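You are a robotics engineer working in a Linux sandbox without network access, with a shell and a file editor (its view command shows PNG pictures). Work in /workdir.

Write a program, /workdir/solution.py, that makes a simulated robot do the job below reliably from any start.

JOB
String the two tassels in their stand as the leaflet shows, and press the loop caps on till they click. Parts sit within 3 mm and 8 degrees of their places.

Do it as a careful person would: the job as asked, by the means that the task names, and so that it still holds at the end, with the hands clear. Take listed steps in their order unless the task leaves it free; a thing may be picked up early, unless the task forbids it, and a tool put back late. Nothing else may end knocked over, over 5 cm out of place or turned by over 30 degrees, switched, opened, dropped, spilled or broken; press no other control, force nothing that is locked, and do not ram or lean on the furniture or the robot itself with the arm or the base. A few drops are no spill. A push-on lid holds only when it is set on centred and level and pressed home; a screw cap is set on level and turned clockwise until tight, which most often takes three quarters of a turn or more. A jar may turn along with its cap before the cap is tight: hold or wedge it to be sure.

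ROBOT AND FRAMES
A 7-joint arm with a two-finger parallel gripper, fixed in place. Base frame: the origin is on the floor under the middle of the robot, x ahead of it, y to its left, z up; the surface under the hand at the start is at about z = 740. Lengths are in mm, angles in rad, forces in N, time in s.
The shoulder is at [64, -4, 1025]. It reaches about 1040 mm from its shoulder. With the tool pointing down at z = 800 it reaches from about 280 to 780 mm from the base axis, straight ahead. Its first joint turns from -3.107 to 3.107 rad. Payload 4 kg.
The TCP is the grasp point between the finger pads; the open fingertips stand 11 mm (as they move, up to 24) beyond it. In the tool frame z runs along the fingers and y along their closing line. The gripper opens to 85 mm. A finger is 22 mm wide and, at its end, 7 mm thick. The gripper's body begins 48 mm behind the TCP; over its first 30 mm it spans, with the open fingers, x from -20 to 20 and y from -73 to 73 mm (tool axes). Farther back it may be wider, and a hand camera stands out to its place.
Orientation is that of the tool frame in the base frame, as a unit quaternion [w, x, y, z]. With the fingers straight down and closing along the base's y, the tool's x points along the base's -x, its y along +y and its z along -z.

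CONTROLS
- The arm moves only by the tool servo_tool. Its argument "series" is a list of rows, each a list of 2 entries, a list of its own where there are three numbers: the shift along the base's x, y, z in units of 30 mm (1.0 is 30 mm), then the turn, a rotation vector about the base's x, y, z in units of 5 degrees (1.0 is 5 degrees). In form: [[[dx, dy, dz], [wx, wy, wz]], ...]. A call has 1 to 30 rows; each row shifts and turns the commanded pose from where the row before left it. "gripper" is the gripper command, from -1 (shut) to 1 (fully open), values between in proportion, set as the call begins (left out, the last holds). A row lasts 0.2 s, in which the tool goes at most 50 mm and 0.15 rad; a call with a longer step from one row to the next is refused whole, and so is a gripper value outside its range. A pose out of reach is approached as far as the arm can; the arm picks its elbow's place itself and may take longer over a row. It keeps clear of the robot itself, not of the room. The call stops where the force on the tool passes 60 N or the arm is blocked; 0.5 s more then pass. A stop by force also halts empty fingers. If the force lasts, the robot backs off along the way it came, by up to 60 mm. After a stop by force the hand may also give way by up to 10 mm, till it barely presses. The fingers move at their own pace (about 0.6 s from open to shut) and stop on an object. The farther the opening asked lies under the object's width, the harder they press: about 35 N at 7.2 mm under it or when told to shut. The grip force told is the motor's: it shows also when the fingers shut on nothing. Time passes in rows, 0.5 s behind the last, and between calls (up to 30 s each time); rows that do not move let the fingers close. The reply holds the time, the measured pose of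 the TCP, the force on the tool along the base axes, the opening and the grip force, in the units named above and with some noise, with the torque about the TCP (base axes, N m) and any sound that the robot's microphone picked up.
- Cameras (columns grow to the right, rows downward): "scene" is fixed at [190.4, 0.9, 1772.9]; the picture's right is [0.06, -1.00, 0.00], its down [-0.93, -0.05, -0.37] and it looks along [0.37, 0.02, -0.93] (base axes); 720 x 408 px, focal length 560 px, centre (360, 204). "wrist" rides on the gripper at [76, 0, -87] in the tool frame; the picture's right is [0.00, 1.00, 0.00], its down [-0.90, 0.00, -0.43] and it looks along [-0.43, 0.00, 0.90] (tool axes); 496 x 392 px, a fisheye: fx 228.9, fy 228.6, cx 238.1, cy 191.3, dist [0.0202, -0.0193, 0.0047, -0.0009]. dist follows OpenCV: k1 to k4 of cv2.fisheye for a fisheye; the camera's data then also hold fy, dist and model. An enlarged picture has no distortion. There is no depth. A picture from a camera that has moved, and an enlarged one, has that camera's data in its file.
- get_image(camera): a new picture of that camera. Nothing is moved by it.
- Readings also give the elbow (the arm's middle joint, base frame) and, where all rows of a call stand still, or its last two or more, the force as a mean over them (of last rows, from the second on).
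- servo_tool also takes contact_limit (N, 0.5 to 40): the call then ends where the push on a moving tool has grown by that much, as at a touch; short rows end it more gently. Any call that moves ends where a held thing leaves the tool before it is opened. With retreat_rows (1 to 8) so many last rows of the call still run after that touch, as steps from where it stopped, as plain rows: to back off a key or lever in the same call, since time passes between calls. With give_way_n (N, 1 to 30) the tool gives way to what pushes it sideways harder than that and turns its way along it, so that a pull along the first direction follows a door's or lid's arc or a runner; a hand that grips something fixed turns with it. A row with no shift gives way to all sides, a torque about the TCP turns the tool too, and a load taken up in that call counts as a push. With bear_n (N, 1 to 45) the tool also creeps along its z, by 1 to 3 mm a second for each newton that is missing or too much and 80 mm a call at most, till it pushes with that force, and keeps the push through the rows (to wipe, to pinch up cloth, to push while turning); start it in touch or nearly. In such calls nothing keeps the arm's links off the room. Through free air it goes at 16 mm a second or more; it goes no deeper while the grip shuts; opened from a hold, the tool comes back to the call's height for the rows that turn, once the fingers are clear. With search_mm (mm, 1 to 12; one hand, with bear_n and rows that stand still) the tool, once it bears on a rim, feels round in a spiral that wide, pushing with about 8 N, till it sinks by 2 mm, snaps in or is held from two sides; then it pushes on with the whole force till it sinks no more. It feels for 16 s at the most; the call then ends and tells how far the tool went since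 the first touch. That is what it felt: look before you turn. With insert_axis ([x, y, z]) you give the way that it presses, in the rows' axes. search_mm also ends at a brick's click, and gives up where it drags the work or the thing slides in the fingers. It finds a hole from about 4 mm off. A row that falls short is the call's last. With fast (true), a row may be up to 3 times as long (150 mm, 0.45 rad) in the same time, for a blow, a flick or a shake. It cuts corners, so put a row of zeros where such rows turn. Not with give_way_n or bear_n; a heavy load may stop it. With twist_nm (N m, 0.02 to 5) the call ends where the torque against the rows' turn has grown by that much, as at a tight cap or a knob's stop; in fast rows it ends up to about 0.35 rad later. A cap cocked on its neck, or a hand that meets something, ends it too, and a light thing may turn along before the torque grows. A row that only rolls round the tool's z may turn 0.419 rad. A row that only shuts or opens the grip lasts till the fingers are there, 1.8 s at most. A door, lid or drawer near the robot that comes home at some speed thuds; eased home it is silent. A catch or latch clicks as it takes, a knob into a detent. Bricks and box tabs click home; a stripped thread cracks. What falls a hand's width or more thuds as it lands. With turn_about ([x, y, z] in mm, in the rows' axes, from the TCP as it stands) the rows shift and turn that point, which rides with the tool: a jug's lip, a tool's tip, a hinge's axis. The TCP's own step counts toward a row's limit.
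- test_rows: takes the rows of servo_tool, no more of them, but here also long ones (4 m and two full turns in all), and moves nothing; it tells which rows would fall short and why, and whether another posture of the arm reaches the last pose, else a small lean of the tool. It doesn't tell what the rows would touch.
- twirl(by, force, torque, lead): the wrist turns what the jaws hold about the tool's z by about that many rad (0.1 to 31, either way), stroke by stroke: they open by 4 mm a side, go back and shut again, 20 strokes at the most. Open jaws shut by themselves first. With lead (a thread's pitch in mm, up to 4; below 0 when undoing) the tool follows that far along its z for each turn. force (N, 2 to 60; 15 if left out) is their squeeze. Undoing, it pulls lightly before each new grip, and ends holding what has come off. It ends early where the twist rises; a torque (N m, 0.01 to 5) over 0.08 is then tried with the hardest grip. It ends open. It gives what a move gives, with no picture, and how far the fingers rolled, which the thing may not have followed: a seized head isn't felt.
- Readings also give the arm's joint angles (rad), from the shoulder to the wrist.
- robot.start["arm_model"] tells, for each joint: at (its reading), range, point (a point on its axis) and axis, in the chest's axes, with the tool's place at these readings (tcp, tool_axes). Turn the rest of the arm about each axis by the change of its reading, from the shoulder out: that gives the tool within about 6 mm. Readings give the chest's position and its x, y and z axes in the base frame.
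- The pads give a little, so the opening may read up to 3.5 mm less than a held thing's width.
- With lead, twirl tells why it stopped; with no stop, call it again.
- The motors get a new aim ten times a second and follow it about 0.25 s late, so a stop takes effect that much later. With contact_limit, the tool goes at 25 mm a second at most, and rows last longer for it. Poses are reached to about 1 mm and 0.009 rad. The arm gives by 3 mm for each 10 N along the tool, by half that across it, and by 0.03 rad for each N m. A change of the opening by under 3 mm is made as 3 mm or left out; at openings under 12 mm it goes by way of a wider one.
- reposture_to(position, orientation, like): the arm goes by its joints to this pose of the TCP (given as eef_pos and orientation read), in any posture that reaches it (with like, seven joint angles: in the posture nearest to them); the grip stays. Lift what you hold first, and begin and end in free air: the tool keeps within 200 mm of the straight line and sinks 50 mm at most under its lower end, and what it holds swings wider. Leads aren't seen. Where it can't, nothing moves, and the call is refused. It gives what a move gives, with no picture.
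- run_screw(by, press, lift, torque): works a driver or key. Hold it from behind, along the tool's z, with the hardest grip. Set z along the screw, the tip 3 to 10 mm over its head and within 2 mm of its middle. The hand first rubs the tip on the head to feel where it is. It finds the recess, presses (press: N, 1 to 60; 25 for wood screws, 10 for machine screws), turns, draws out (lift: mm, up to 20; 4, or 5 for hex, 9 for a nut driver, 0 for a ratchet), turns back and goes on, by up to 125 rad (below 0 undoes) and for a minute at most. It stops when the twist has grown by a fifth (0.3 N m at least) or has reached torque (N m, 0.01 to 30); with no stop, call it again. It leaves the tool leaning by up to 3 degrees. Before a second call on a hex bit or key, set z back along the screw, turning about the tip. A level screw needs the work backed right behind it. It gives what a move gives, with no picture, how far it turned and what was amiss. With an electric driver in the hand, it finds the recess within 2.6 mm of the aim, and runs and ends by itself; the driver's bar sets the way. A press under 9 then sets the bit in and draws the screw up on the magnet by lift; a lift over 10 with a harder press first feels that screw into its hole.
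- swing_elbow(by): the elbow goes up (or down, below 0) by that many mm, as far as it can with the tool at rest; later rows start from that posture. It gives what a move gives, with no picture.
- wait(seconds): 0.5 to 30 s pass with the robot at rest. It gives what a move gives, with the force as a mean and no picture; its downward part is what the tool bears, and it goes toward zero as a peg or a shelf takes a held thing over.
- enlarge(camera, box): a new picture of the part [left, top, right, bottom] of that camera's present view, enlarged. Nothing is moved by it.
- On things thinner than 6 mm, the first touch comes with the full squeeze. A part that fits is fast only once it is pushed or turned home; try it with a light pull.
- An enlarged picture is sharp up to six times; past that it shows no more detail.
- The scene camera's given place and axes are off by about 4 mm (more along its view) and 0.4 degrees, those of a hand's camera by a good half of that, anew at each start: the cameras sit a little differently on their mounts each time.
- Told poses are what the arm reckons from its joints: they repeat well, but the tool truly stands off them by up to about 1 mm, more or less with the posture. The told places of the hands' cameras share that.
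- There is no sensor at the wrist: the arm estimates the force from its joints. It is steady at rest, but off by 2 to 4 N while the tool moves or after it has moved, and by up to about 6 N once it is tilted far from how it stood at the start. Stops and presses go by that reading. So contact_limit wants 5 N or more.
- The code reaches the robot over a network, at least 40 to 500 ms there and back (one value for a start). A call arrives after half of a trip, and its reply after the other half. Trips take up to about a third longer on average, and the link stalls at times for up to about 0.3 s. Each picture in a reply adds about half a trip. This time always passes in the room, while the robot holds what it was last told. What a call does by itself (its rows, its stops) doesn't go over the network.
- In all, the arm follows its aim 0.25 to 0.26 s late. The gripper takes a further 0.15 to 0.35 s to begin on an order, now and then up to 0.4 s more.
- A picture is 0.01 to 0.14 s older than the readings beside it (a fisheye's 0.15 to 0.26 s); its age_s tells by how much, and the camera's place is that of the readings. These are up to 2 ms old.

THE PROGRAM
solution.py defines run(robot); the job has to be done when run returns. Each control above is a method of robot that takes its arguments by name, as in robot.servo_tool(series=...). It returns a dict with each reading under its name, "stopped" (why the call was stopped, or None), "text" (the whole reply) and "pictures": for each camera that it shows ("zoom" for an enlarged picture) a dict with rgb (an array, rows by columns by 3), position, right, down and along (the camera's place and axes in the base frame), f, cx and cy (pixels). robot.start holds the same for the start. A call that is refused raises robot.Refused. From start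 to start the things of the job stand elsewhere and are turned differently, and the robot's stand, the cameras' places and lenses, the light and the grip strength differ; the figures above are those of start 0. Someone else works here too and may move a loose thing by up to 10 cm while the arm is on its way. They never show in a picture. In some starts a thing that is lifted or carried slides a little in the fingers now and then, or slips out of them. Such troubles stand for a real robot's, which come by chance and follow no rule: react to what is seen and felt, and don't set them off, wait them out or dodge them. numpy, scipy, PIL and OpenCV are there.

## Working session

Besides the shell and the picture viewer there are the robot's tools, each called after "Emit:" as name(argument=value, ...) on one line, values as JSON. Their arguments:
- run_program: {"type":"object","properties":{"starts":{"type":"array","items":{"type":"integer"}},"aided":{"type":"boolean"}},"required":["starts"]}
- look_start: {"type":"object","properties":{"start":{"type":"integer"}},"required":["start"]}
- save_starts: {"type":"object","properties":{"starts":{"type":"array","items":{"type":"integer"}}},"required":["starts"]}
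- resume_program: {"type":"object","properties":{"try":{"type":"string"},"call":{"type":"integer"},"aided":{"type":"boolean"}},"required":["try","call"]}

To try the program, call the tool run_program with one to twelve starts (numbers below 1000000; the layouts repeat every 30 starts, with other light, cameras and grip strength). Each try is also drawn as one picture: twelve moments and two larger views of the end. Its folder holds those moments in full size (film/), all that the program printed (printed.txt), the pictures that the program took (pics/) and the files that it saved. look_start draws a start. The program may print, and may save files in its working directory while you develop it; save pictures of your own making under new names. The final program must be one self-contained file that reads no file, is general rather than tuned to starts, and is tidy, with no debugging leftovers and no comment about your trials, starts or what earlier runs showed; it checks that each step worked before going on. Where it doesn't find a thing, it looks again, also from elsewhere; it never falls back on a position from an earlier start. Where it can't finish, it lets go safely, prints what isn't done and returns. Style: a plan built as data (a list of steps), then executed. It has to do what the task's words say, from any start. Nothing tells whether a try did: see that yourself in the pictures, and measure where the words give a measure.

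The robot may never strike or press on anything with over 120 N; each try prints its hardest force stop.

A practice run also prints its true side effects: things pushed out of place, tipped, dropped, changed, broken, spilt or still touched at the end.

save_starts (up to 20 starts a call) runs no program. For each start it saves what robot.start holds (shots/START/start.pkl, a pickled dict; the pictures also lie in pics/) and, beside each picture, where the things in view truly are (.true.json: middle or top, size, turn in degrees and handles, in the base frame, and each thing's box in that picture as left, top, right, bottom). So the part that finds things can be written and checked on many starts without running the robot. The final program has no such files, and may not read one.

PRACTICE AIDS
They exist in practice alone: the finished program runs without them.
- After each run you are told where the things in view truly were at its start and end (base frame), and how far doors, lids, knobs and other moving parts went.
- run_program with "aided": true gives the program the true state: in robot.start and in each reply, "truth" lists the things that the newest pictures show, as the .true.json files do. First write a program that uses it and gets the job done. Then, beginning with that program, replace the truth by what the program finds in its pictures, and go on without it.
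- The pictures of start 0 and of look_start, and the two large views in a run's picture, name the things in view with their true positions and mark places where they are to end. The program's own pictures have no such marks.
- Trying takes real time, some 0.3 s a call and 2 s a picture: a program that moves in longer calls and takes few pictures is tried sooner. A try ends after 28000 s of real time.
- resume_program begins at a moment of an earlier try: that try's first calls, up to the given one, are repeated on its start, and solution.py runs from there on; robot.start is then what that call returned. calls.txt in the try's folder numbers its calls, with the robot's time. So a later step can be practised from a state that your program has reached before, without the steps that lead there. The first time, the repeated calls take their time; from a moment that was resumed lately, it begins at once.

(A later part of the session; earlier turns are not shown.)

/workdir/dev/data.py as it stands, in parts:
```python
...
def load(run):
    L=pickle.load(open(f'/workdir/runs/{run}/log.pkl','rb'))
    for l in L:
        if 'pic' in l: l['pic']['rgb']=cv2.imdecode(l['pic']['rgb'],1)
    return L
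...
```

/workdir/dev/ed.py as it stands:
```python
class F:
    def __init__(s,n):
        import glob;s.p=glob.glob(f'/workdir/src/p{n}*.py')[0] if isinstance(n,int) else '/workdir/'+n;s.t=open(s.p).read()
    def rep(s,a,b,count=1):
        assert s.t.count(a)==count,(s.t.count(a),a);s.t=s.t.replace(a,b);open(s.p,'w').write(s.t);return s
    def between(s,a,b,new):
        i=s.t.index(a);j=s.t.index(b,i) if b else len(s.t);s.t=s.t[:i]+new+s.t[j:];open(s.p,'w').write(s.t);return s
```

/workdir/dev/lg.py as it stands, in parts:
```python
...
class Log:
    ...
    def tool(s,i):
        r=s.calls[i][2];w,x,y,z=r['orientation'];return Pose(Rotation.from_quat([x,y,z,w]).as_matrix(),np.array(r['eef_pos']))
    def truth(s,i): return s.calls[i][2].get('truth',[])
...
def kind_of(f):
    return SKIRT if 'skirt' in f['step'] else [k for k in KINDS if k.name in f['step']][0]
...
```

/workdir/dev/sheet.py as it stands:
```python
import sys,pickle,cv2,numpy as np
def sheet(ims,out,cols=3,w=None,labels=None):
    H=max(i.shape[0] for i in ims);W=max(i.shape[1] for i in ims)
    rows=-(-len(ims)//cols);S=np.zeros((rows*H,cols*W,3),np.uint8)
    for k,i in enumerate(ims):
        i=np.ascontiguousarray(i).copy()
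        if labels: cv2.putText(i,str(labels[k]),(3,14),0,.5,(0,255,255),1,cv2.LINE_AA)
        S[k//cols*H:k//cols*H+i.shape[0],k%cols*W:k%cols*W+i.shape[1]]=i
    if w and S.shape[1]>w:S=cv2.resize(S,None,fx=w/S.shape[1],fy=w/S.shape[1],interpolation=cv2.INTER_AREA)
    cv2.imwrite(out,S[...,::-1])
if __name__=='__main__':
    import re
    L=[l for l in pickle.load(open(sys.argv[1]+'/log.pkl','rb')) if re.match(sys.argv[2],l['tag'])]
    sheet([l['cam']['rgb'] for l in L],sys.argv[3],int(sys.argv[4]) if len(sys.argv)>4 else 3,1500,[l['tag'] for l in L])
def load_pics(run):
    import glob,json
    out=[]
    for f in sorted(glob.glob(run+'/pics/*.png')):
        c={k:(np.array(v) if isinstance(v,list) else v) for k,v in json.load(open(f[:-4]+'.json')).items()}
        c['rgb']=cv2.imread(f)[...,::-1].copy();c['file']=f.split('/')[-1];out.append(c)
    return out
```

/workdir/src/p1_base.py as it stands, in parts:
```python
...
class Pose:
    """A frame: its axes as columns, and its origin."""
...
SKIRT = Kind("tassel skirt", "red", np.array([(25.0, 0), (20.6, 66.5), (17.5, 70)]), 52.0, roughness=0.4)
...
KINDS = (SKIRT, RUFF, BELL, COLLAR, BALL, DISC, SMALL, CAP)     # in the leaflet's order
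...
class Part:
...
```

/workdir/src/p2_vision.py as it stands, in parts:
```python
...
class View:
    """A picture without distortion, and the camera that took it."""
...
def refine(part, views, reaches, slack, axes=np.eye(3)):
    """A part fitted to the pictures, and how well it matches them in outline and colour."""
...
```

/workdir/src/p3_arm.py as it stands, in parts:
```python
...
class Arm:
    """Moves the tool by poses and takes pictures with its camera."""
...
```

```bash
cd /workdir && cat dev/data.py; ls runs | tail -60; for d in runs/01[2-7]*; do echo $d $(grep -m1 calibrate $d/trace.txt | cut -c1-120); grep -m3 measure $d/trace.txt | cut -c1-130; done
```

```text
import os;os.environ['OMP_NUM_THREADS']=os.environ['OPENBLAS_NUM_THREADS']='1'
import pickle,glob,cv2,numpy as np,sys
sys.path.insert(0,'/workdir/dev')
from sheet import sheet
np.set_printoptions(suppress=True,linewidth=200,precision=2)
def load(run):
    L=pickle.load(open(f'/workdir/runs/{run}/log.pkl','rb'))
    for l in L:
        if 'pic' in l: l['pic']['rgb']=cv2.imdecode(l['pic']['rgb'],1)
    return L
def src(g,*parts):
    exec(compile(''.join(open(f).read() for f in sorted(glob.glob('/workdir/src/p*.py'))),'sol','exec'),g)
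RUNS=[f'008_start{s}' for s in (3,4,5,9,14,17)]
def draw(g,view,edges,crop=None,gain=1.3,size=None):
    im=np.clip(view.rgb*gain,0,255).astype(np.uint8);k=1;o=np.zeros(2)
    if crop is not None:
        c,r=crop;u=view.project(c);r=r*view.scale(c);k=size/2/r;o=u-r
        im=cv2.warpAffine(im,np.array([[k,0,-o[0]*k],[0,k,-o[1]*k]]),(size,size),flags=cv2.INTER_LINEAR)
    for e in edges:
        if len(e.points):
            for u in (view.project(e.points[::2])-o)*k:cv2.circle(im,tuple((np.clip(u,-1e4,1e4)*16).astype(int).tolist()),8,(0,255,255),-1,16,4)
    return im
008_start17
008_start3
008_start4
008_start5
008_start9
009_start0
009_start2
010_start0
010_start1
010_start3
010_start4
010_start5
010_start9
011_start1
012_start10
012_start11
012_start12
012_start13
012_start14
012_start15
012_start16
012_start17
012_start18
012_start6
012_start7
012_start8
013_start12
014_start0
014_start13
014_start19
014_start2
014_start3
014_start30
014_start31
014_start32
014_start33
014_start4
014_start5
014_start9
015_start32
015_start34
015_start35
015_start36
016_start32
016_start37
016_start38
016_start39
016_start44
017_start40
017_start41
017_start42
017_start43
017_start45
017_start46
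017_start47
017_start48
017_start49
017_start60
017_start61
017_start62
runs/012_start10 9 calibrate (array([ 2.9, -1. , -1.6]), array([-4.4, 0.4, 4. ], dtype=float32)) m 1.0
49   measure [ 89.4 413.   35. ] tilt 0 err [-0.6  0.5 -0. ] tilt 0 yaw -165.0 m 0.96
103   measure [   6.5 -344.7   35. ] tilt 0 err [-0.1  0.8 -0. ] tilt 0 yaw 87.0 m 0.96
181   measure [ 20.3 243.2   6.5] tilt 0 err [-0.6  0.7  0.5] tilt 0 yaw 13.0 m 1.0
runs/012_start11 9 calibrate (array([2.4, 1.7, 2.1]), array([-2.2, -0.4, 2.7], dtype=float32)) m 1.0
49   measure [-81.8 275.7  35. ] tilt 0 err [-0.3 -0.3 -0. ] tilt 0 yaw -14.0 m 0.96
103   measure [  -3.9 -420.2   35. ] tilt 0 err [-0.4 -0.3  0. ] tilt 0 yaw 141.0 m 0.96
157   measure [103.5  29.8   6.5] tilt 0 err [-0.4 -0.4  0.5] tilt 0 yaw 83.0 m 1.0
runs/012_start12 9 calibrate (array([ 1.9, 1.8, -4.5]), array([-3.2, 1.3, 1.9], dtype=float32)) m 1.0
49   measure [ 61.5 -36.1  35. ] tilt 0 err [-1.4  1.  -0. ] tilt 0 yaw -70.0 m 0.96
105   measure [-38.9 292.2  35. ] tilt 0 err [-1.4  0.3 -0. ] tilt 0 yaw -10.0 m 0.96
166   measure [-266.4 -233.1   -2.5] tilt 0 err [-1.6  1.3  0.5] tilt 0 yaw 112.0 m 1.0
runs/012_start13 9 calibrate (array([ 1. , 0.1, -6.1]), array([ 0.5, -1.2, 0.8], dtype=float32)) m 1.0
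49   measure [ 101.4 -229.4   35. ] tilt 0 err [0.9 0.9 0. ] tilt 0 yaw -41.0 m 0.96
99   measure [ 37.7 414.6  35. ] tilt 0 err [0.  0.8 0. ] tilt 0 yaw -48.0 m 0.96
154   measure [ 56.9 -35.    6.5] tilt 0 err [1.1 1.2 0.5] tilt 0 yaw -12.0 m 1.0
runs/012_start14 9 calibrate (array([ 3.7, -1.9, 4.5]), array([ 2. , -0.4, -1.6], dtype=float32)) m 1.0
51   measure [-238.1 -134.9   26. ] tilt 0 err [-0.  1. -0.] tilt 0 yaw -25.0 m 0.96
99   measure [ 37.8 409.   35. ] tilt 0 err [-0.6  0.1  0. ] tilt 0 yaw 94.0 m 0.97
152   measure [-59.2 206.1   6.5] tilt 0 err [-0.3  0.5  0.5] tilt 0 yaw 174.0 m 1.0
runs/012_start15 9 calibrate (array([ 1.4, -0.6, -3.1]), array([ 2.9, -1.3, -1.6], dtype=float32)) m 1.0
49   measure [-41.2 265.   35. ] tilt 0 err [-0.3  0.7 -0. ] tilt 0 yaw -70.0 m 0.96
102   measure [  87.4 -378.5   35. ] tilt 0 err [-0.   0.2 -0. ] tilt 0 yaw -125.0 m 0.96
155   measure [ 79.5 -35.1   6.5] tilt 0 err [0.2 0.6 0.5] tilt 0 yaw -143.0 m 1.0
runs/012_start16 9 calibrate (array([-2. , 0.6, 0.1]), array([-2.3, -0.6, 2.9], dtype=float32)) m 1.0
49   measure [ 81.6 -36.5  35. ] tilt 0 err [-0.5  0.8 -0. ] tilt 0 yaw -77.0 m 0.95
102   measure [ 93.5 158.6  35. ] tilt 0 err [-0.4  0.8 -0. ] tilt 0 yaw 122.0 m 0.96
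160   measure [-217.8  156.9   -2.5] tilt 0 err [-0.7  0.4  0.5] tilt 0 yaw -26.0 m 1.0
runs/012_start17 9 calibrate (array([-0.2, -1.7, -6.4]), array([ 2.4, -0.2, -2.2], dtype=float32)) m 0.99
49   measure [  90.4 -115.1   35. ] tilt 0 err [-0.5  0.9 -0. ] tilt 0 yaw 113.0 m 0.95
103   measure [ 31.9 418.9  35. ] tilt 0 err [-1.   0.8 -0. ] tilt 0 yaw 89.0 m 0.96
158   measure [-116.4  361.2    6.5] tilt 0 err [-1.2  0.8  0.5] tilt 0 yaw 31.0 m 1.0
runs/012_start18 9 calibrate (array([-0. , 0.5, -2. ]), array([-4.8, -0.9, 5.7], dtype=float32)) m 0.99
49   measure [108.2 -96.5  35. ] tilt 0 err [-0.5 -0.7 -0. ] tilt 0 yaw -7.0 m 0.96
123   measure [ 26.4 424.8  35. ] tilt 0 err [ 0.2 -0.2 -0. ] tilt 0 yaw -15.0 m 0.96
176   measure [-289.7  204.1   -2.5] tilt 0 err [ 0.5 -0.9  0.5] tilt 0 yaw 30.0 m 1.0
runs/012_start6 9 calibrate (array([-1. , 2.3, -4.9]), array([ 4.8, -0.5, -4.3], dtype=float32)) m 1.0
49   measure [ 44.6 406.6  35. ] tilt 0 err [ 0.3 -0.2  0. ] tilt 0 yaw 51.0 m 0.96
102   measure [  99.8 -333.7   35. ] tilt 0 err [ 0.2 -0.5 -0. ] tilt 0 yaw 36.0 m 0.96
152   measure [-226.9 -176.8   -2.5] tilt 0 err [ 0.5 -1.5  0.5] tilt 0 yaw -76.0 m 1.0
runs/012_start7 9 calibrate (array([ 0.4, -0.5, -0.1]), array([-0.8, -0.2, 1. ], dtype=float32)) m 1.0
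49   measure [ 58.2 101.6  35. ] tilt 0 err [ 0.5 -0.2 -0. ] tilt 0 yaw 88.0 m 0.95
103   measure [  90.5 -107.4   35. ] tilt 0 err [ 0.2  0.4 -0. ] tilt 0 yaw 79.0 m 0.95
158   measure [  4.9 244.3   6.5] tilt 0 err [0.1 0.2 0.5] tilt 0 yaw 136.0 m 1.0
runs/012_start8 9 calibrate (array([ 1. , -0.4, -2.8]), array([-2.7, -0.4, 3.2], dtype=float32)) m 1.0
49   measure [-151.5 -232.9   35. ] tilt 0 err [ 0.7  0.7 -0. ] tilt 0 yaw -115.0 m 0.95
104   measure [-35.5 410.5  35. ] tilt 0 err [-0.1  1.2 -0. ] tilt 0 yaw -95.0 m 0.96
155   measure [-91.2 207.5   6.5] tilt 0 err [0.4 1.1 0.5] tilt 0 yaw -78.0 m 1.0
runs/013_start12 9 calibrate (array([ 2. , 1.4, -4.4]), array([-3.2, 1.3, 1.9], dtype=float32)) m 0.97
49   measure [ 61.7 -36.1  35. ] tilt 0 err [-1.   0.8 -0. ] tilt 0 yaw -70.0 m 0.91
99   measure [-39.2 292.6  35. ] tilt 0 err [-1.4  0.5 -0. ] tilt 0 yaw -10.0 m 0.9
154   measure [-266.4 -233.3   -2.5] tilt 0 err [-1.3  0.9  0.5] tilt 0 yaw 112.0 m 1.0
runs/014_start0 8 calibrate (array([ 0.8, 0.5, -0.5]), array([-0.1, -0.9, 1. ], dtype=float32)) m 1.0
50   measure [ 113.2 -137.8   35. ] tilt 0 err [-0.3  1.1  0. ] tilt 0 yaw 10.0 m 0.9
101   measure [ 79.7 418.   35. ] tilt 0 err [-1.   0.9 -0. ] tilt 0 yaw 144.0 m 0.92
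153   measure [-226.2  130.2   -2.5] tilt 0 err [-1.4  1.4  0.5] tilt 0 yaw 17.0 m 1.0
runs/014_start13 9 calibrate (array([ 1. , 0.1, -5.8]), array([ 0.5, -1.2, 0.8], dtype=float32)) m 0.99
49   measure [ 101.4 -230.    35. ] tilt 0 err [0.8 0.6 0. ] tilt 0 yaw -41.0 m 0.92
63   stopped servo_tool stopped in row 6: the held thing left the tool; the commanded pose is now the measured one [660.6, -77.7, 
63   FAIL line_up a move was cut short (stopped in row 6: the held thing left the tool; the commanded pose is now the measured one
runs/014_start19 9 calibrate (array([ 1.2, -1.6, 2.1]), array([ 0.5, 0.3, -0.8], dtype=float32)) m 1.0
49   measure [ 45.1 367.4  35. ] tilt 0 err [-1.8  0.  -0. ] tilt 0 yaw -37.0 m 0.93
103   measure [  67.5 -246.7   35. ] tilt 0 err [-0.9  0.9 -0. ] tilt 0 yaw -126.0 m 0.92
157   measure [-98.1 318.    6.5] tilt 0 err [-2.  -0.6  0.5] tilt 0 yaw 107.0 m 1.0
runs/014_start2 8 calibrate (array([ 0.8, -0.9, -0.4]), array([ 2.5, 0.5, -2.9], dtype=float32)) m 1.0
48   measure [ 61.8 175.3  35. ] tilt 0 err [-0.5  0.1 -0. ] tilt 0 yaw 146.0 m 0.92
99   measure [  44.9 -185.3   35. ] tilt 0 err [-0.4  0.4 -0. ] tilt 0 yaw -136.0 m 0.92
154   measure [-44.2 335.3   6.5] tilt 0 err [-0.5  0.   0.5] tilt 0 yaw 109.0 m 1.0
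runs/014_start3 8 calibrate (array([ 1.7, -0. , 0.8]), array([-2. , -0.6, 2.6], dtype=float32)) m 1.0
48   measure [ 36.  293.7  35. ] tilt 0 err [-0.7 -0.4 -0. ] tilt 0 yaw 171.0 m 0.92
81   measure [   9.6 -279.8   35. ] tilt 0 err [-0.7  0.1 -0. ] tilt 0 yaw -166.0 m 0.91
144   measure None m 0.0
runs/014_start30 9 calibrate (array([ 0.2, -0.1, 0.3]), array([-3.7, -1. , 4.7], dtype=float32)) m 1.0
51   measure [ 113.1 -138.2   35. ] tilt 0 err [ 0.1  1.  -0. ] tilt 0 yaw 10.0 m 0.91
109   measure [ 79.1 417.4  35. ] tilt 0 err [-0.4  0.5 -0. ] tilt 0 yaw 144.0 m 0.91
164   measure [-226.6  128.7   -2.5] tilt 0 err [-0.8  0.6  0.5] tilt 0 yaw 17.0 m 1.0
runs/014_start31 12 calibrate (array([0.9, 0. , 3.1]), array([ 2.1, -1. , -1. ], dtype=float32)) m 0.98
52   measure [  61.1 -117.1   35. ] tilt 0 err [-0.   1.5 -0. ] tilt 0 yaw 41.0 m 0.89
109   measure [ 47.3 379.1  35. ] tilt 0 err [-0.9  1.7  0. ] tilt 0 yaw -80.0 m 0.91
162   measure [ 50.1 145.2   6.5] tilt 0 err [-0.6  1.8  0.5] tilt 0 yaw 155.0 m 1.0
runs/014_start32 8 calibrate (array([ 2.2, -1. , -2. ]), array([-3.2, -0.9, 4.2], dtype=float32)) m 0.99
48   measure [ 61.7 175.2  35. ] tilt 0 err [ 0.4 -0.3 -0. ] tilt 0 yaw 146.0 m 0.91
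99   measure [  45. -186.   35.] tilt 0 err [ 0.3 -0.5 -0. ] tilt 0 yaw -136.0 m 0.91
154   measure [-44.1 335.1   6.5] tilt 0 err [ 0.8 -0.3  0.5] tilt 0 yaw 109.0 m 1.0
runs/014_start33 8 calibrate (array([ 1.4, 0.4, -3.1]), array([ 3.5, -1.3, -2.2], dtype=float32)) m 1.0
48   measure [ 35.  291.5  35. ] tilt 0 err [ 0.   0.7 -0. ] tilt 0 yaw 171.0 m 0.91
104   measure [   8.4 -282.5   35. ] tilt 0 err [ 0.7  0.7 -0. ] tilt 0 yaw -166.0 m 0.91
156   measure [-219.8  131.6   -2.5] tilt 0 err [0.2 0.6 0.5] tilt 0 yaw -155.0 m 1.0
runs/014_start4 9 calibrate (array([ 0.5, -0.1, 3.8]), array([-0.1, -0.8, 0.9], dtype=float32)) m 0.99
49   measure [-116.7  199.8   35. ] tilt 0 err [-0.6  0.1 -0. ] tilt 0 yaw -69.0 m 0.91
103   measure [  23.5 -277.3   35. ] tilt 0 err [-0.5  1.  -0. ] tilt 0 yaw -81.0 m 0.92
158   measure [ 47.7 165.9   6.5] tilt 0 err [-1.3  0.2  0.5] tilt 0 yaw 117.0 m 1.0
runs/014_start5 9 calibrate (array([1.7, 0. , 0.6]), array([ 1.9, -2. , 0.2], dtype=float32)) m 1.0
49   measure [ 60.5 362.1  35. ] tilt 0 err [-0.1 -0.2  0. ] tilt 0 yaw -108.0 m 0.93
100   measure [   5.8 -411.1   35. ] tilt 0 err [ 0.2 -0.1 -0. ] tilt 0 yaw -165.0 m 0.89
151   measure [-312.2  274.8   -2.5] tilt 0 err [-0.4 -0.4  0.5] tilt 0 yaw -104.0 m 1.0
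runs/014_start9 9 calibrate (array([ 1. , -0.2, -2.6]), array([-0.8, 0. , 0.8], dtype=float32)) m 0.99
51   measure [-222.9  429.5   13.2] tilt 94 err [-0.2  0.5  0.5] tilt 94 yaw -95.0 m 0.92
110   measure [ 107.7 -346.7   35. ] tilt 0 err [-0.4 -1.  -0. ] tilt 0 yaw -3.0 m 0.92
161   measure [ 46.8 120.5   6.5] tilt 0 err [ 0.6 -0.6  0.5] tilt 0 yaw 155.0 m 1.0
runs/015_start32 8 calibrate (array([ 2.2, -0.9, -1.9]), array([-3.2, -0.9, 4.2], dtype=float32)) m 1.0
48   measure [ 61.8 174.2  35. ] tilt 0 err [ 0.4 -0.1  0. ] tilt 0 yaw 146.0 m 0.9
105   measure [  45.  -186.9   35. ] tilt 0 err [ 0.3 -0.3 -0. ] tilt 0 yaw -136.0 m 0.9
161   measure [-44.  334.    6.5] tilt 0 err [ 0.7 -0.3  0.5] tilt 0 yaw 109.0 m 1.0
runs/015_start34 9 calibrate (array([ 1.9, -0.1, -1.8]), array([-4.3, -0.2, 4.5], dtype=float32)) m 1.0
52   measure [-117.2  199.3   35. ] tilt 0 err [-1.   0.7 -0. ] tilt 0 yaw -69.0 m 0.9
113   measure [  22.9 -279.1   35. ] tilt 0 err [-0.2  0.6 -0. ] tilt 0 yaw -81.0 m 0.91
172   measure [ 47.7 165.1   6.5] tilt 0 err [-1.   0.8  0.5] tilt 0 yaw 117.0 m 1.0
runs/015_start35 51 calibrate (array([0.9, 0.1, 5.7]), array([-0.4, -0.3, 0.7], dtype=float32)) m 1.0
91   measure [ 60.9 363.   35. ] tilt 0 err [-1. -1. -0.] tilt 0 yaw -108.0 m 0.94
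148   measure [   6.6 -408.8   35. ] tilt 0 err [-0.2  0.9 -0. ] tilt 0 yaw -165.0 m 0.91
211   measure [-311.7  275.    -2.5] tilt 0 err [-1.3 -1.1  0.5] tilt 0 yaw -104.0 m 1.0
runs/015_start36 9 calibrate (array([ 1.2, -0.7, -1.9]), array([-2.3, -1.4, 3.7], dtype=float32)) m 1.0
49   measure [ 44.6 405.6  35. ] tilt 0 err [ 0.1  0.  -0. ] tilt 0 yaw 51.0 m 0.88
113   measure [  99.8 -334.2   35. ] tilt 0 err [-0.2  0.2 -0. ] tilt 0 yaw 36.0 m 0.94
170   measure [-226.8 -177.2   -2.5] tilt 0 err [ 0.3 -0.6  0.5] tilt 0 yaw -76.0 m 1.0
runs/016_start32 24 calibrate (array([ 2.2, -0.9, -2.2]), array([-3.2, -0.9, 4.2], dtype=float32)) m 1.0
64   measure [ 61.7 174.5  35. ] tilt 0 err [ 0.4 -0.2  0. ] tilt 0 yaw 146.0 m 0.9
122   measure [  44.8 -186.7   35. ] tilt 0 err [ 0.2 -0.4 -0. ] tilt 0 yaw -136.0 m 0.91
184   measure [-44.3 334.    6.5] tilt 0 err [ 0.7 -0.6  0.5] tilt 0 yaw 109.0 m 1.0
runs/016_start37 25 calibrate (array([3.8, 0.7, 4.6]), array([ 1.1, 1. , -2.1], dtype=float32)) m 1.0
65   measure [ 58.4 102.7  35. ] tilt 0 err [ 0.5 -1.1 -0. ] tilt 0 yaw 88.0 m 0.92
122   measure [  90.5 -106.6   35. ] tilt 0 err [-0.1 -0.6 -0. ] tilt 0 yaw 79.0 m 0.92
181   measure [  5.5 246.1   6.5] tilt 0 err [ 0.7 -0.4  0.5] tilt 0 yaw 136.0 m 1.0
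runs/016_start38 24 calibrate (array([-0.2, 0.1, 5. ]), array([ 1.2, -0.4, -0.7], dtype=float32)) m 1.0
64   measure [-152.6 -233.9   35. ] tilt 0 err [ 0.1  0.7 -0. ] tilt 0 yaw -115.0 m 0.88
120   measure [-36.5 409.6  35. ] tilt 0 err [-0.4  1.3 -0. ] tilt 0 yaw -95.0 m 0.87
181   measure [-92.5 206.3   6.5] tilt 0 err [-0.2  0.9  0.5] tilt 0 yaw -78.0 m 1.0
runs/016_start39 25 calibrate (array([ 0. , -0.4, -0. ]), array([ 1.4, 1.3, -2.7], dtype=float32)) m 0.99
65   measure None m 0.0
74   measure [-222.6  427.6   13.5] tilt 95 err [-0.4  0.3 -0.6] tilt 94 yaw -95.0 m 0.93
131   measure [ 107.9 -347.4   35. ] tilt 0 err [-0.3  0.3 -0. ] tilt 0 yaw -3.0 m 0.93
runs/016_start44 25 calibrate (array([-1.2, -0.9, 3.5]), array([-0.9, 0.5, 0.4], dtype=float32)) m 1.0
65   measure [-238.9 -137.5   26. ] tilt 0 err [ 0.4  0.3 -0. ] tilt 0 yaw -25.0 m 0.92
111   measure [ 37.2 406.8  35. ] tilt 0 err [1.  0.8 0. ] tilt 0 yaw 94.0 m 0.93
168   measure [-59.5 203.9   6.5] tilt 0 err [1.  0.3 0.5] tilt 0 yaw 174.0 m 1.0
runs/017_start40 9 calibrate (array([1.5, 0.6, 2. ]), array([-1.8, -0.1, 2. ], dtype=float32)) m 1.0
49   measure [ 88.7 413.2  35. ] tilt 0 err [-0.4 -0.5 -0. ] tilt 0 yaw -165.0 m 0.89
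108   measure [   6.8 -344.6   35. ] tilt 0 err [-0.7 -0.1 -0. ] tilt 0 yaw 87.0 m 0.92
164   measure [ 19.9 243.1   6.5] tilt 0 err [-0.6 -0.5  0.5] tilt 0 yaw 13.0 m 1.0
runs/017_start41 9 calibrate (array([ 1.5, -1.3, -0.1]), array([ 3.7, 0.4, -4.1], dtype=float32)) m 1.0
49   measure [-81.1 276.2  35. ] tilt 0 err [-0.6  0.3 -0. ] tilt 0 yaw -13.0 m 0.92
107   measure [  -3.3 -419.5   35. ] tilt 0 err [ 0.1  0.7 -0. ] tilt 0 yaw 141.0 m 0.93
159   measure [103.9  30.4   6.5] tilt 0 err [-0.7  0.5  0.5] tilt 0 yaw 83.0 m 1.0
runs/017_start42 9 calibrate (array([ 3. , -1.6, -1.8]), array([-1.8, 0.2, 1.7], dtype=float32)) m 0.98
49   measure [ 60.2 -36.7  35. ] tilt 0 err [-0.5  1.1 -0. ] tilt 0 yaw -70.0 m 0.91
105   measure [-39.7 291.5  35. ] tilt 0 err [-1.   0.2 -0. ] tilt 0 yaw -10.0 m 0.9
158   measure [-267.7 -233.5   -2.5] tilt 0 err [-0.1  0.8  0.5] tilt 0 yaw 112.0 m 1.0
runs/017_start43 9 calibrate (array([ 1.5, -3.2, 5.1]), array([ 1.1, -0.4, -0.6], dtype=float32)) m 1.0
53   measure [ 102.6 -230.3   35. ] tilt 0 err [-0.7  0.5 -0. ] tilt 0 yaw -41.0 m 0.92
111   measure [ 37.7 413.1  35. ] tilt 0 err [-1.  -0.1  0. ] tilt 0 yaw -48.0 m 0.93
169   measure [ 57.1 -36.4   6.5] tilt 0 err [-1.   0.4  0.5] tilt 0 yaw -12.0 m 1.0
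runs/017_start45 9 calibrate (array([ 0.6, -2.4, 1.6]), array([-3.3, 0.6, 2.8], dtype=float32)) m 0.99
53   measure [-39.6 267.4  35. ] tilt 0 err [-1.6  0.5 -0. ] tilt 0 yaw -70.0 m 0.9
106   measure [  89.3 -375.    35. ] tilt 0 err [-1.1  1.  -0. ] tilt 0 yaw -125.0 m 0.9
162   measure [ 80.2 -32.3   6.5] tilt 0 err [-2.   0.7  0.5] tilt 0 yaw -142.0 m 1.0
runs/017_start46 8 calibrate (array([ 2.9, 1.6, -1.5]), array([ 2.6, -0.7, -1.8], dtype=float32)) m 1.0
48   measure [ 80.9 -38.5  35. ] tilt 0 err [-0.3  0.5 -0. ] tilt 0 yaw -77.0 m 0.9
104   measure [ 93.  156.3  35. ] tilt 0 err [-0.3  0.4  0. ] tilt 0 yaw 122.0 m 0.92
153   measure [-218.   155.8   -2.5] tilt 0 err [-0.4  0.6  0.5] tilt 0 yaw -26.0 m 1.0
runs/017_start47 12 calibrate (array([ 1.4, -0.9, -0.3]), array([-1.4, -0.1, 1.5], dtype=float32)) m 1.0
52   measure [  90.9 -113.5   35. ] tilt 0 err [-0.4  0.8 -0. ] tilt 0 yaw 113.0 m 0.93
107   measure [ 31.8 419.5  35. ] tilt 0 err [-0.6 -0.2 -0. ] tilt 0 yaw 89.0 m 0.91
162   measure [-116.1  361.9    6.5] tilt 0 err [-0.5  0.2  0.5] tilt 0 yaw 31.0 m 1.0
runs/017_start48 9 calibrate (array([-0.8, 0.6, 3.3]), array([-1.5, 0. , 1.6], dtype=float32)) m 1.0
53   measure [107.9 -97.3  35. ] tilt 0 err [-0.9  0.1 -0. ] tilt 0 yaw -7.0 m 0.9
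105   measure [ 26.6 423.4  35. ] tilt 0 err [-1.2 -0.2 -0. ] tilt 0 yaw -15.0 m 0.91
120   stopped servo_tool stopped in row 16: the held thing left the tool; the commanded pose is now the measured one [620.7, 268.7
runs/017_start49 9 calibrate (array([-1.9, -0.8, 0.6]), array([-1.3, -0.6, 2. ], dtype=float32)) m 1.0
49   measure [ 44.7 367.2  35. ] tilt 0 err [-0.9  0.4 -0. ] tilt 0 yaw -37.0 m 0.93
116   measure [  67.2 -247.4   35. ] tilt 0 err [-0.8  0.8 -0. ] tilt 0 yaw -126.0 m 0.92
167   measure [-98.3 317.8   6.5] tilt 0 err [-1.   0.2  0.5] tilt 0 yaw 107.0 m 1.0
runs/017_start60 9 calibrate (array([ 0.3, -1.5, -0.7]), array([ 0. , 0.2, -0.1], dtype=float32)) m 0.99
49   measure [ 113.5 -137.9   35. ] tilt 0 err [-0.8 -0.  -0. ] tilt 0 yaw 10.0 m 0.89
112   measure [ 78.5 418.   35. ] tilt 0 err [-0.7 -0.  -0. ] tilt 0 yaw 144.0 m 0.9
177   measure [-226.5  128.    -2.5] tilt 0 err [-1.3 -0.5  0.5] tilt 0 yaw 17.0 m 1.0
runs/017_start61 13 calibrate (array([-0.3, -1.6, 2.1]), array([-1.6, -0.8, 2.5], dtype=float32)) m 1.0
57   measure [  61.8 -114.6   35. ] tilt 0 err [-2.2  3.6 -0. ] tilt 0 yaw 41.0 m 0.9
122   measure [-99. 303.  35.] tilt 0 err [-3.4  0.2 -0. ] tilt 0 yaw 82.0 m 0.89
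175   measure [ 48.4 379.3  35. ] tilt 0 err [-4.5  1.3 -0. ] tilt 0 yaw -80.0 m 0.87
runs/017_start62 8 calibrate (array([ 0.3, -1.4, 3.5]), array([ 1.9, -1. , -0.8], dtype=float32)) m 1.0
48   measure [ 61.5 173.7  35. ] tilt 0 err [-0.5  1.6 -0. ] tilt 0 yaw 146.0 m 0.92
103   measure [  44.4 -187.3   35. ] tilt 0 err [ 0.4  1.6 -0. ] tilt 0 yaw -136.0 m 0.92
160   measure [-44.3 334.    6.5] tilt 0 err [-0.6  1.6  0.5] tilt 0 yaw 109.0 m 1.0
```

```bash
cd /workdir/dev && cat > t15.py <<'E'
from lg import *
import re
def jac(arm,q,p):
    m,pose=arm.model,arm.chest;J=[];W=[]
    for point,axis,ch in zip(m['point'],m['axis'],q-m['at']):
        a=pose.axes@axis;J.append(np.cross(a,p-pose(point)))
        spin=Rotation.from_rotvec(ch*axis).as_matrix();pose=pose@Pose(spin,point-spin@point)
    return np.array(J).T
class R: pass
for run in sys.argv[1:]:
    L=Log(run);r=R();r.start=L.start;arm=Arm(r)
    rows=[];ys=[];lab=[]
    for ln in open(f'../runs/{run}/trace.txt'):
        m=re.match(r'(\d+)\s+(measure|look_at_held).* err \[(.*?)\]',ln)
        if not m: continue
        n=int(m[1]);e=np.array(m[3].split(),float)
        f=[f for f in L.fits if f['call']==n and m[2] in f['st']][-1]
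        i=f['views'][0]-1;q=np.array(L.calls[i][2]['joint angles']);T=L.tool(i);k=kind_of(f);p=Pose(*f['out'])(k.middle)
        if np.abs(e).max()>8 or k is SKIRT and m[2]!='measure': continue
        J=jac(arm,q,p);C=np.array([np.cross(a,p-T((0,0,5))) for a in T.axes.T]).T
        A=np.hstack([J*np.radians(1),C*np.radians(1),np.eye(3)])
        if m[2]=='measure': A=A[:2];e=e[:2]
        rows.append(A);ys.append(e);lab.append((n,m[2],k.name,q.round(1)))
    A=np.vstack(rows);y=np.concatenate(ys)
    print(run,'start q',L.start['joint angles'],L.start['eef_pos'],'rms',y.std().round(2),np.sqrt(np.mean(y**2)).round(2))
    for name,idx in (('joints',range(7)),('cam',range(7,10)),('shift',range(10,13)),('j+cam',range(10)),('cam+shift',range(7,13))):
        idx=list(idx);B=A[:,idx];lam=np.array([1/.15]*7+[1/.25]*3+[1/2]*3)[idx]*.5
        x=np.linalg.solve(B.T@B+np.diag(lam**2),B.T@y);print('  ',name,np.sqrt(np.mean((y-B@x)**2)).round(2),x)
    if len(sys.argv)==2:
        for l,e in zip(lab,ys): print(l,e)
E
timeout 500 python t15.py 017_start61; timeout 500 python t15.py 014_start31 017_start62 017_start45 014_start19; python - <<'E'
import pickle
d=pickle.load(open('/workdir/runs/017_start61/log.pkl','rb'))['start'];print(d['text'])
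E
```

```text
017_start61 start q [-0.833, 0.717, -1.641, 1.506, 0.717, 1.665, 2.403] [459.4, 7.9, 1070.3] rms 2.78 2.84
   joints 0.47 [ 0.12 -0.06 -0.13  0.2  -0.02  0.15 -0.21]
   cam 1.04 [ 0.45 -0.82  0.32]
   shift 1.51 [-2.94  1.92 -1.12]
   j+cam 0.42 [ 0.14 -0.04 -0.14  0.19 -0.01  0.03 -0.02 -0.08 -0.31  0.04]
   cam+shift 0.83 [ 0.16 -0.76  0.13 -0.41  1.38 -1.09]
(57, 'measure', 'tassel skirt', array([-0. ,  0.7,  0.3,  1.1, -0.2,  1.3,  0. ])) [-2.2  3.6]
(122, 'measure', 'tassel skirt', array([ 0.8,  0.3,  0.4,  1.6, -0.1,  1.1,  0. ])) [-3.4  0.2]
(175, 'measure', 'tassel skirt', array([ 0.5,  0.7, -0.1,  0.9,  0.1,  1.3, -0.1])) [-4.5  1.3]
(235, 'measure', 'ruff', array([ 0.2,  0.6, -0.1,  1.2,  0.1,  1.2, -0.1])) [-4.1  2.3]
(256, 'look_at_held', 'ruff', array([-0.1,  0.1,  0. ,  2.2, -0.2,  0.2,  0.3])) [-1.8  2.5 -0.9]
(281, 'measure', 'ruff', array([-0.2,  0.2,  0.3,  1.7, -0.1,  1. , -0.1])) [-2.3  3.5]
(304, 'look_at_held', 'ruff', array([-0.2,  0.1,  0.1,  2.2, -0. ,  0.2, -0. ])) [-1.   3.4  0.2]
(329, 'measure', 'bell mould', array([ 0.3,  0.2, -0.1,  1.8,  0.1,  1. , -0.2])) [-4.9  0.5]
(350, 'look_at_held', 'bell mould', array([ 1.1,  0.3,  1.5,  2.2,  2. , -0.5, -1.8])) [-1.   2.  -2.1]
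(380, 'measure', 'bell mould', array([-0.3,  0. ,  0.3,  1.9,  0. ,  1. , -0.1])) [-2.   3.6]
(402, 'look_at_held', 'bell mould', array([-0.5,  0.1, -0.2,  2.2,  0.1,  0.2, -0.1])) [-0.7  2.8 -2.9]
(426, 'measure', 'collar', array([ 0.3,  0.5, -0.5,  1.4,  0.3,  1.1, -0.3])) [-4.2  1. ]
(460, 'measure', 'collar', array([-0.6,  0.5, -0.1,  1.3,  0.1,  1.2, -0.2])) [-1.8  4.4]
(489, 'measure', 'collar', array([-0.5,  0.5, -0.1,  1.3,  0.1,  1.2, -0.1])) [-2.   3.6]
(519, 'measure', 'collar', array([-0.5,  0.5, -0.1,  1.3,  0.1,  1.2, -0.1])) [-2.1  4.1]
(553, 'measure', 'collar', array([-0.6,  0.5, -0. ,  1.3,  0. ,  1.2, -0.1])) [-1.7  4.7]
(582, 'measure', 'collar', array([-0.6,  0.5,  0. ,  1.3, -0. ,  1.2, -0.1])) [-1.7  4.6]
(611, 'measure', 'collar', array([-0.5,  0.5,  0.1,  1.3, -0. ,  1.2, -0.1])) [-1.7  4.1]
(642, 'measure', 'collar', array([-0.5,  0.5,  0.2,  1.3, -0.1,  1.2, -0. ])) [-1.   3.8]
(664, 'look_at_held', 'collar', array([-0.4,  0.1, -0.3,  2.2, -0.4,  0.2,  0.6])) [-1.9  2.8 -0.3]
(698, 'measure', 'collar', array([ 0.2,  0.1, -0.1,  1.8,  0. ,  1. , -0.2])) [-3.7  0.9]
(733, 'measure', 'collar', array([ 0. ,  0.2, -0.3,  1.8,  0.1,  1. , -0.2])) [-3.9  1. ]
(756, 'look_at_held', 'collar', array([-0.9,  0.2, -0.5,  2.1, -0.3,  0.2,  0.5])) [-1.2  3.2 -0.8]
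(784, 'measure', 'ball mould', array([ 0.1,  0.1, -0.4,  1.9,  0.1,  1. , -0.2])) [-3.9 -0. ]
(809, 'measure', 'ball mould', array([ 0.1,  0.1, -0.4,  1.9,  0.1,  1. , -0.2])) [-4.3  0. ]
(834, 'measure', 'ball mould', array([ 0.2,  0.1, -0.4,  1.9,  0.1,  1. , -0.2])) [-4.2 -0.1]
(859, 'measure', 'ball mould', array([ 0.2,  0.1, -0.3,  1.9,  0.1,  1. , -0.2])) [-4.4  0. ]
(884, 'measure', 'ball mould', array([ 0.2,  0.1, -0.3,  1.9,  0.1,  1. , -0.2])) [-4.4 -0. ]
(909, 'measure', 'ball mould', array([ 0.2,  0.1, -0.3,  1.9,  0.1,  1. , -0.2])) [-4.1 -0.1]
(934, 'measure', 'ball mould', array([ 0.3,  0.1, -0.3,  1.9,  0.1,  1. , -0.2])) [-4.2 -0.2]
(959, 'measure', 'ball mould', array([ 0.3,  0.1, -0.3,  1.9,  0.1,  1. , -0.2])) [-4.4  0.1]
(984, 'measure', 'ball mould', array([ 0.3,  0.1, -0.3,  1.9,  0.1,  1. , -0.2])) [-4.5  0. ]
(1010, 'measure', 'ball mould', array([ 0.3,  0.1, -0.3,  1.9,  0.1,  1. , -0.2])) [-4.1  0. ]
clock: 0.0
eef_pos: [459.4, 7.9, 1070.3]
orientation: [0.0, -0.005, 1.0, 0.001]
wrist_force: [0.0, 0.0, 0.0]
moment: [0.0, 0.0, 0.0]
opening: 85.2
grasp_force: 0.0
joint angles: [-0.833, 0.717, -1.641, 1.506, 0.717, 1.665, 2.403]
elbow: [234.1, -209.1, 1346.1]
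chest position: [0.0, 0.1, 1024.7]
chest axes: [[1.0, 0.0004, 0.0], [-0.0004, 1.0, 0.0], [0.0, 0.0, 1.0]]Traceback (most recent call last):
  File "/workdir/dev/t15.py", line 17, in <module>
    f=[f for f in L.fits if f['call']==n and m[2] in f['st']][-1]
      ~~~~~~~~~~~~~~~~~~~~~~~~~~~~~~~~~~~~~~~~~~~~~~~~~~~~~~~^^^^
IndexError: list index out of range
```

```bash
cd /workdir/dev && python - <<'E'
from ed import F
F('dev/t15.py').rep("f=[f for f in L.fits if f['call']==n and m[2] in f['st']][-1]","f=[f for f in L.fits if f['call']==n and 'refine' in f['st']][-1]").rep("""    print(run,'start q'""","""    if len(sys.argv)>2:
        B=A[:,:10];x=np.linalg.solve(B.T@B+np.diag((np.array([1/.15]*7+[1/.25]*3)*.5)**2),B.T@y);q=np.array(L.start['joint angles'])
        print(run,np.sqrt(np.mean(y**2)).round(2),np.sqrt(np.mean((y-B@x)**2)).round(2),x,'at start',jac(arm,q,np.array(L.start['eef_pos']))@np.radians(x[:7]));continue
    print(run,'start q'""")
E
timeout 560 python t15.py $(cd ../runs; ls -d 012* 014* 017*) 2>&1 | cut -c1-150
```

```text
012_start10 0.6 0.41 [-0.04  0.01 -0.03 -0.06  0.08  0.02  0.    0.28 -0.24 -0.  ] at start [-0.33 -0.51  0.23]
012_start11 0.66 0.53 [ 0.01 -0.04  0.05  0.01 -0.02 -0.03  0.02 -0.1  -0.15 -0.05] at start [-0.05 -0.23  0.29]
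012_start12 1.13 0.46 [-0.06  0.01 -0.1  -0.01 -0.01 -0.01  0.    0.04 -0.44 -0.01] at start [ 0.21  0.24 -0.19]
012_start13 1.05 0.47 [-0.25 -0.02 -0.21 -0.12 -0.05  0.07  0.01  0.15  0.13 -0.02] at start [ 0.31 -0.38  1.2 ]
012_start14 0.72 0.56 [-0.04 -0.04 -0.01 -0.    0.01  0.02 -0.03  0.11 -0.18  0.08] at start [-0.26 -0.21  0.24]
012_start15 0.74 0.64 [ 0.09 -0.06  0.12  0.03 -0.05  0.02 -0.    0.08  0.17  0.01] at start [-0.12  0.21  0.5 ]
012_start16 0.6 0.48 [ 0.05 -0.04  0.02  0.   -0.02  0.05 -0.    0.    0.03  0.01] at start [-0.49 -0.04  0.26]
012_start17 0.78 0.38 [ 0.08 -0.03  0.07  0.05 -0.09 -0.02  0.    0.06 -0.14 -0.  ] at start [ 0.27  0.51 -0.02]
012_start18 0.62 0.4 [-0.05 -0.06 -0.05 -0.01  0.07 -0.05 -0.   -0.02 -0.32  0.  ] at start [ 0.15 -0.47  0.39]
012_start6 1.49 1.37 [ 0.06 -0.14  0.1  -0.03 -0.04  0.04 -0.04 -0.13  0.02  0.12] at start [ 0.04 -0.14  0.87]
012_start7 0.67 0.57 [ 0.02 -0.09 -0.01 -0.01  0.02  0.03 -0.02 -0.07 -0.04  0.04] at start [0.15 0.09 0.79]
012_start8 0.76 0.49 [-0.04  0.   -0.07 -0.03 -0.03  0.    0.02  0.08  0.05 -0.05] at start [-0.01  0.37  0.19]
014_start0 0.78 0.28 [-0.    0.02  0.03 -0.02 -0.03  0.02 -0.    0.33 -0.13  0.01] at start [ 0.06 -0.01 -0.09]
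014_start13 0.83 0.35 [-0.    0.02  0.03 -0.07 -0.02  0.02  0.03  0.22  0.1  -0.08] at start [ 0.35 -0.1   0.19]
014_start19 0.93 0.43 [ 0.05  0.02 -0.    0.01 -0.    0.03  0.01  0.04 -0.27 -0.03] at start [ 0.08  0.48 -0.2 ]
014_start2 0.6 0.56 [ 0.02  0.01  0.    0.01  0.06 -0.    0.04  0.11 -0.08 -0.11] at start [ 0.07 -0.14 -0.13]
014_start3 0.88 0.57 [-0.03 -0.02  0.08  0.08 -0.04  0.02  0.02  0.16 -0.05 -0.06] at start [-0.15 -0.77 -0.29]
014_start30 0.67 0.41 [-0.02 -0.05  0.01 -0.02 -0.1  -0.03 -0.    0.06 -0.2  -0.  ] at start [-0.    0.44  0.49]
014_start31 0.88 0.36 [ 0.01  0.02 -0.06 -0.03 -0.02 -0.05 -0.01  0.13 -0.22  0.03] at start [0.32 0.58 0.43]
014_start32 0.68 0.51 [-0.07 -0.02 -0.01 -0.03 -0.06  0.03  0.01 -0.15  0.08 -0.04] at start [-0.03 -0.09  0.25]
014_start33 0.66 0.4 [-0.02 -0.02 -0.01 -0.02 -0.04  0.01 -0.    0.12  0.1  -0.  ] at start [-0.06  0.12  0.23]
014_start4 0.68 0.33 [-0.    0.03 -0.03  0.   -0.04  0.01 -0.01  0.05 -0.15  0.02] at start [-0.28  0.28 -0.25]
014_start5 0.49 0.38 [-0.01  0.08 -0.03 -0.02 -0.04  0.02 -0.02 -0.15  0.09  0.04] at start [-0.17  0.26 -0.45]
014_start9 0.81 0.42 [-0.04 -0.03  0.12  0.04 -0.06 -0.07  0.02  0.07 -0.05 -0.08] at start [ 0.73 -0.32 -0.01]
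017_start40 0.57 0.21 [-0.01 -0.03  0.02 -0.04 -0.03  0.02 -0.02 -0.08 -0.23  0.05] at start [ 0.14 -0.04  0.32]
017_start41 0.5 0.3 [ 0.01 -0.05 -0.03  0.02  0.03  0.02  0.01  0.03 -0.11 -0.03] at start [-0.06  0.3   0.33]
017_start42 0.64 0.36 [-0.02 -0.   -0.03  0.02 -0.    0.02  0.01  0.17 -0.07 -0.03] at start [-0.22 -0.11 -0.06]
017_start43 0.56 0.31 [ 0.06 -0.04  0.06  0.01 -0.04  0.05  0.   -0.   -0.11 -0.01] at start [-0.4  -0.06  0.29]
017_start45 1.01 0.44 [-0.06 -0.   -0.08  0.03 -0.03  0.01 -0.01  0.09 -0.26  0.03] at start [-0.4  -0.01 -0.17]
017_start46 0.48 0.37 [ 0.01  0.06  0.04  0.   -0.01  0.02  0.    0.14  0.14 -0.01] at start [ 0.09 -0.09 -0.43]
017_start47 0.58 0.32 [-0.04 -0.08 -0.04  0.06 -0.01  0.04 -0.01  0.09  0.04  0.04] at start [-0.57 -0.2  -0.45]
017_start48 0.92 0.64 [ 0.06  0.11  0.06  0.02 -0.03  0.04 -0.02  0.02  0.01  0.05] at start [-0.38 -0.26 -1.05]
017_start49 0.65 0.37 [ 0.01  0.05  0.03 -0.03  0.    0.04  0.01  0.16 -0.18 -0.03] at start [-0.   -0.02 -0.13]
017_start60 0.68 0.36 [ 0.    0.02 -0.05 -0.    0.05 -0.01 -0.03 -0.04 -0.24  0.08] at start [ 0.13  0.09 -0.02]
017_start61 2.84 0.42 [ 0.14 -0.04 -0.14  0.19 -0.01  0.03 -0.02 -0.08 -0.31  0.04] at start [-1.23  1.56 -0.09]
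017_start62 0.94 0.38 [ 0.11  0.06  0.03 -0.04  0.01  0.    0.01  0.14  0.14 -0.03] at start [ 0.49  0.47 -0.16]
```

```bash
cd /workdir/dev && cat mk.py; cat > t16.py <<'E'
from lg import *
out=[]
for run in sys.argv[1:]:
    L=Log(run)
    for f in L.fits:
        if f['st'][-2:]!=['pick','refine']: continue
        i=f['views'][0];k=kind_of(f);T=L.tool(i-1)
        out.append(dict(run=run,call=i,kind=k.name,pose=f['pose'],out=f['out'],match=f['match'],pic=L.calls[i][2]['pictures']['zoom'],mount=L.S['mount'],cast=L.cast,tool=(T.axes,T.at),opening=L.calls[i-1][2]['opening'],truth=L.truth(i),q=L.calls[i-1][2]['joint angles']))
pickle.dump(out,open('picks.pkl','wb'));print(len(out))
E
timeout 500 python t16.py $(cd ../runs; ls -d 014* 017*); cat > t17.py <<'E'
from lg import *
S=pickle.load(open('picks.pkl','rb'));R={}
for s in S:
    k=[k for k in KINDS if k.name==s['kind']][0];v=View(dict(s['pic'],rgb=cv2.imdecode(s['pic']['rgb'],1)),Pose(*s['mount']),s['cast']);p=Part(k,Pose(*s['pose']))
    q,m=refine(p,[v],(5,3,2,1,.7,.7),(4.,.1))
    R.setdefault(k.name,[]).append((s['run'],(q.middle-p.middle),m,s['match']))
for k,r in R.items():
    z=np.array([x[1][2] for x in r if x[0]!='017_start61' and x[2]>.5]);print(k,len(z),'z mean',z.mean().round(2),'sd',z.std().round(2),z.min().round(1),z.max().round(1))
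    print('   61:',[(x[1].round(1).tolist(),round(float(x[2]),2),round(float(x[3]),2)) for x in r if x[0]=='017_start61'][:6])
E
timeout 500 python t17.py
```

```text
# collects samples (held / measure / inspect) from aided logs into samples.pkl
from lg import *
import os
done={f.split('/')[-1].split(':')[0] for f in glob.glob('/workdir/dev/smp/*')}
for d in sorted(glob.glob('/workdir/runs/*/trace.txt')):
    run=d.split('/')[-2]
    if run in done or run<'010' or not os.path.exists(d.replace('trace.txt','log.pkl')): continue
    L=Log(run);seen=set()
    for f in L.fits:
        what=[w for w in('look_at_held','measure','inspect','take_loop','pick') if w in f['st']]
        if not what or (what[0],f['call']) in seen: continue
        seen.add((what[0],f['call']));k=kind_of(f);p=Pose(*f['pose'])
        T=[t for t in L.truth(f['views'][-1]) if t['name']==k.name]
        if not L.truth(f['views'][-1]): continue
        c=p(UP*(92 if k is SKIRT else k.height/2))
        t=min(T,key=lambda t:np.linalg.norm(t['centre']-c)) if T else None
        tool=L.tool(f['views'][-1]-1)
        pickle.dump(dict(run=run,what=what[0],call=f['call'],kind=k.name,pose=f['pose'],match=f['match'],truth=t,tool=(tool.axes,tool.at),opening=L.calls[f['views'][-1]-1][2]['opening'],
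          pics=[list(L.calls[i][2]['pictures'].values())[0] for i in f['views']],mount=L.S['mount'],cast=L.cast),open(f"/workdir/dev/smp/{run}:{f['call']}:{what[0]}:{k.name}",'wb'))

407
tassel skirt 49 z mean -0.21 sd 0.53 -1.3 1.3
   61: [([1.1, 1.5, -3.0], 0.92, 0.92), ([0.9, -1.1, -3.2], 0.92, 0.87), ([0.2, 1.3, -3.7], 0.92, 0.89)]
ruff 47 z mean 1.08 sd 1.01 -0.8 2.8
   61: [([0.2, -0.0, -1.9], 0.88, 0.82), ([-0.1, -0.3, -1.1], 0.96, 0.94)]
bell mould 46 z mean 0.8 sd 0.6 -0.8 2.3
   61: [([1.4, -0.9, -2.3], 1.0, 0.83), ([0.3, -1.4, -1.3], 1.0, 0.92)]
collar 47 z mean 0.86 sd 0.49 -0.4 1.7
   61: [([-0.2, 0.4, -2.3], 1.0, 1.0), ([0.6, 0.2, -3.4], 0.99, 0.86), ([1.0, 0.4, -2.3], 1.0, 0.89), ([0.2, -0.1, 2.8], 0.0, 0.0), ([1.2, 0.3, -2.2], 1.0, 0.89), ([0.7, 0.1, -1.7], 0.9, 0.83)]
ball mould 45 z mean 1.33 sd 0.7 -0.1 2.9
   61: [([1.3, 3.7, -0.1], 1.0, 0.07), ([1.8, 3.4, -0.1], 1.0, 0.07), ([1.4, 3.8, -0.2], 1.0, 0.08), ([2.2, 3.7, -0.1], 1.0, 0.07), ([1.8, 3.8, -0.4], 1.0, 0.06), ([1.3, 3.8, -0.4], 1.0, 0.07)]
disc bead 45 z mean 0.46 sd 0.68 -0.9 2.9
   61: []
small bead 45 z mean 0.75 sd 0.71 -0.6 2.3
   61: []
loop cap 47 z mean 0.05 sd 0.7 -1.9 1.7
   61: []
```

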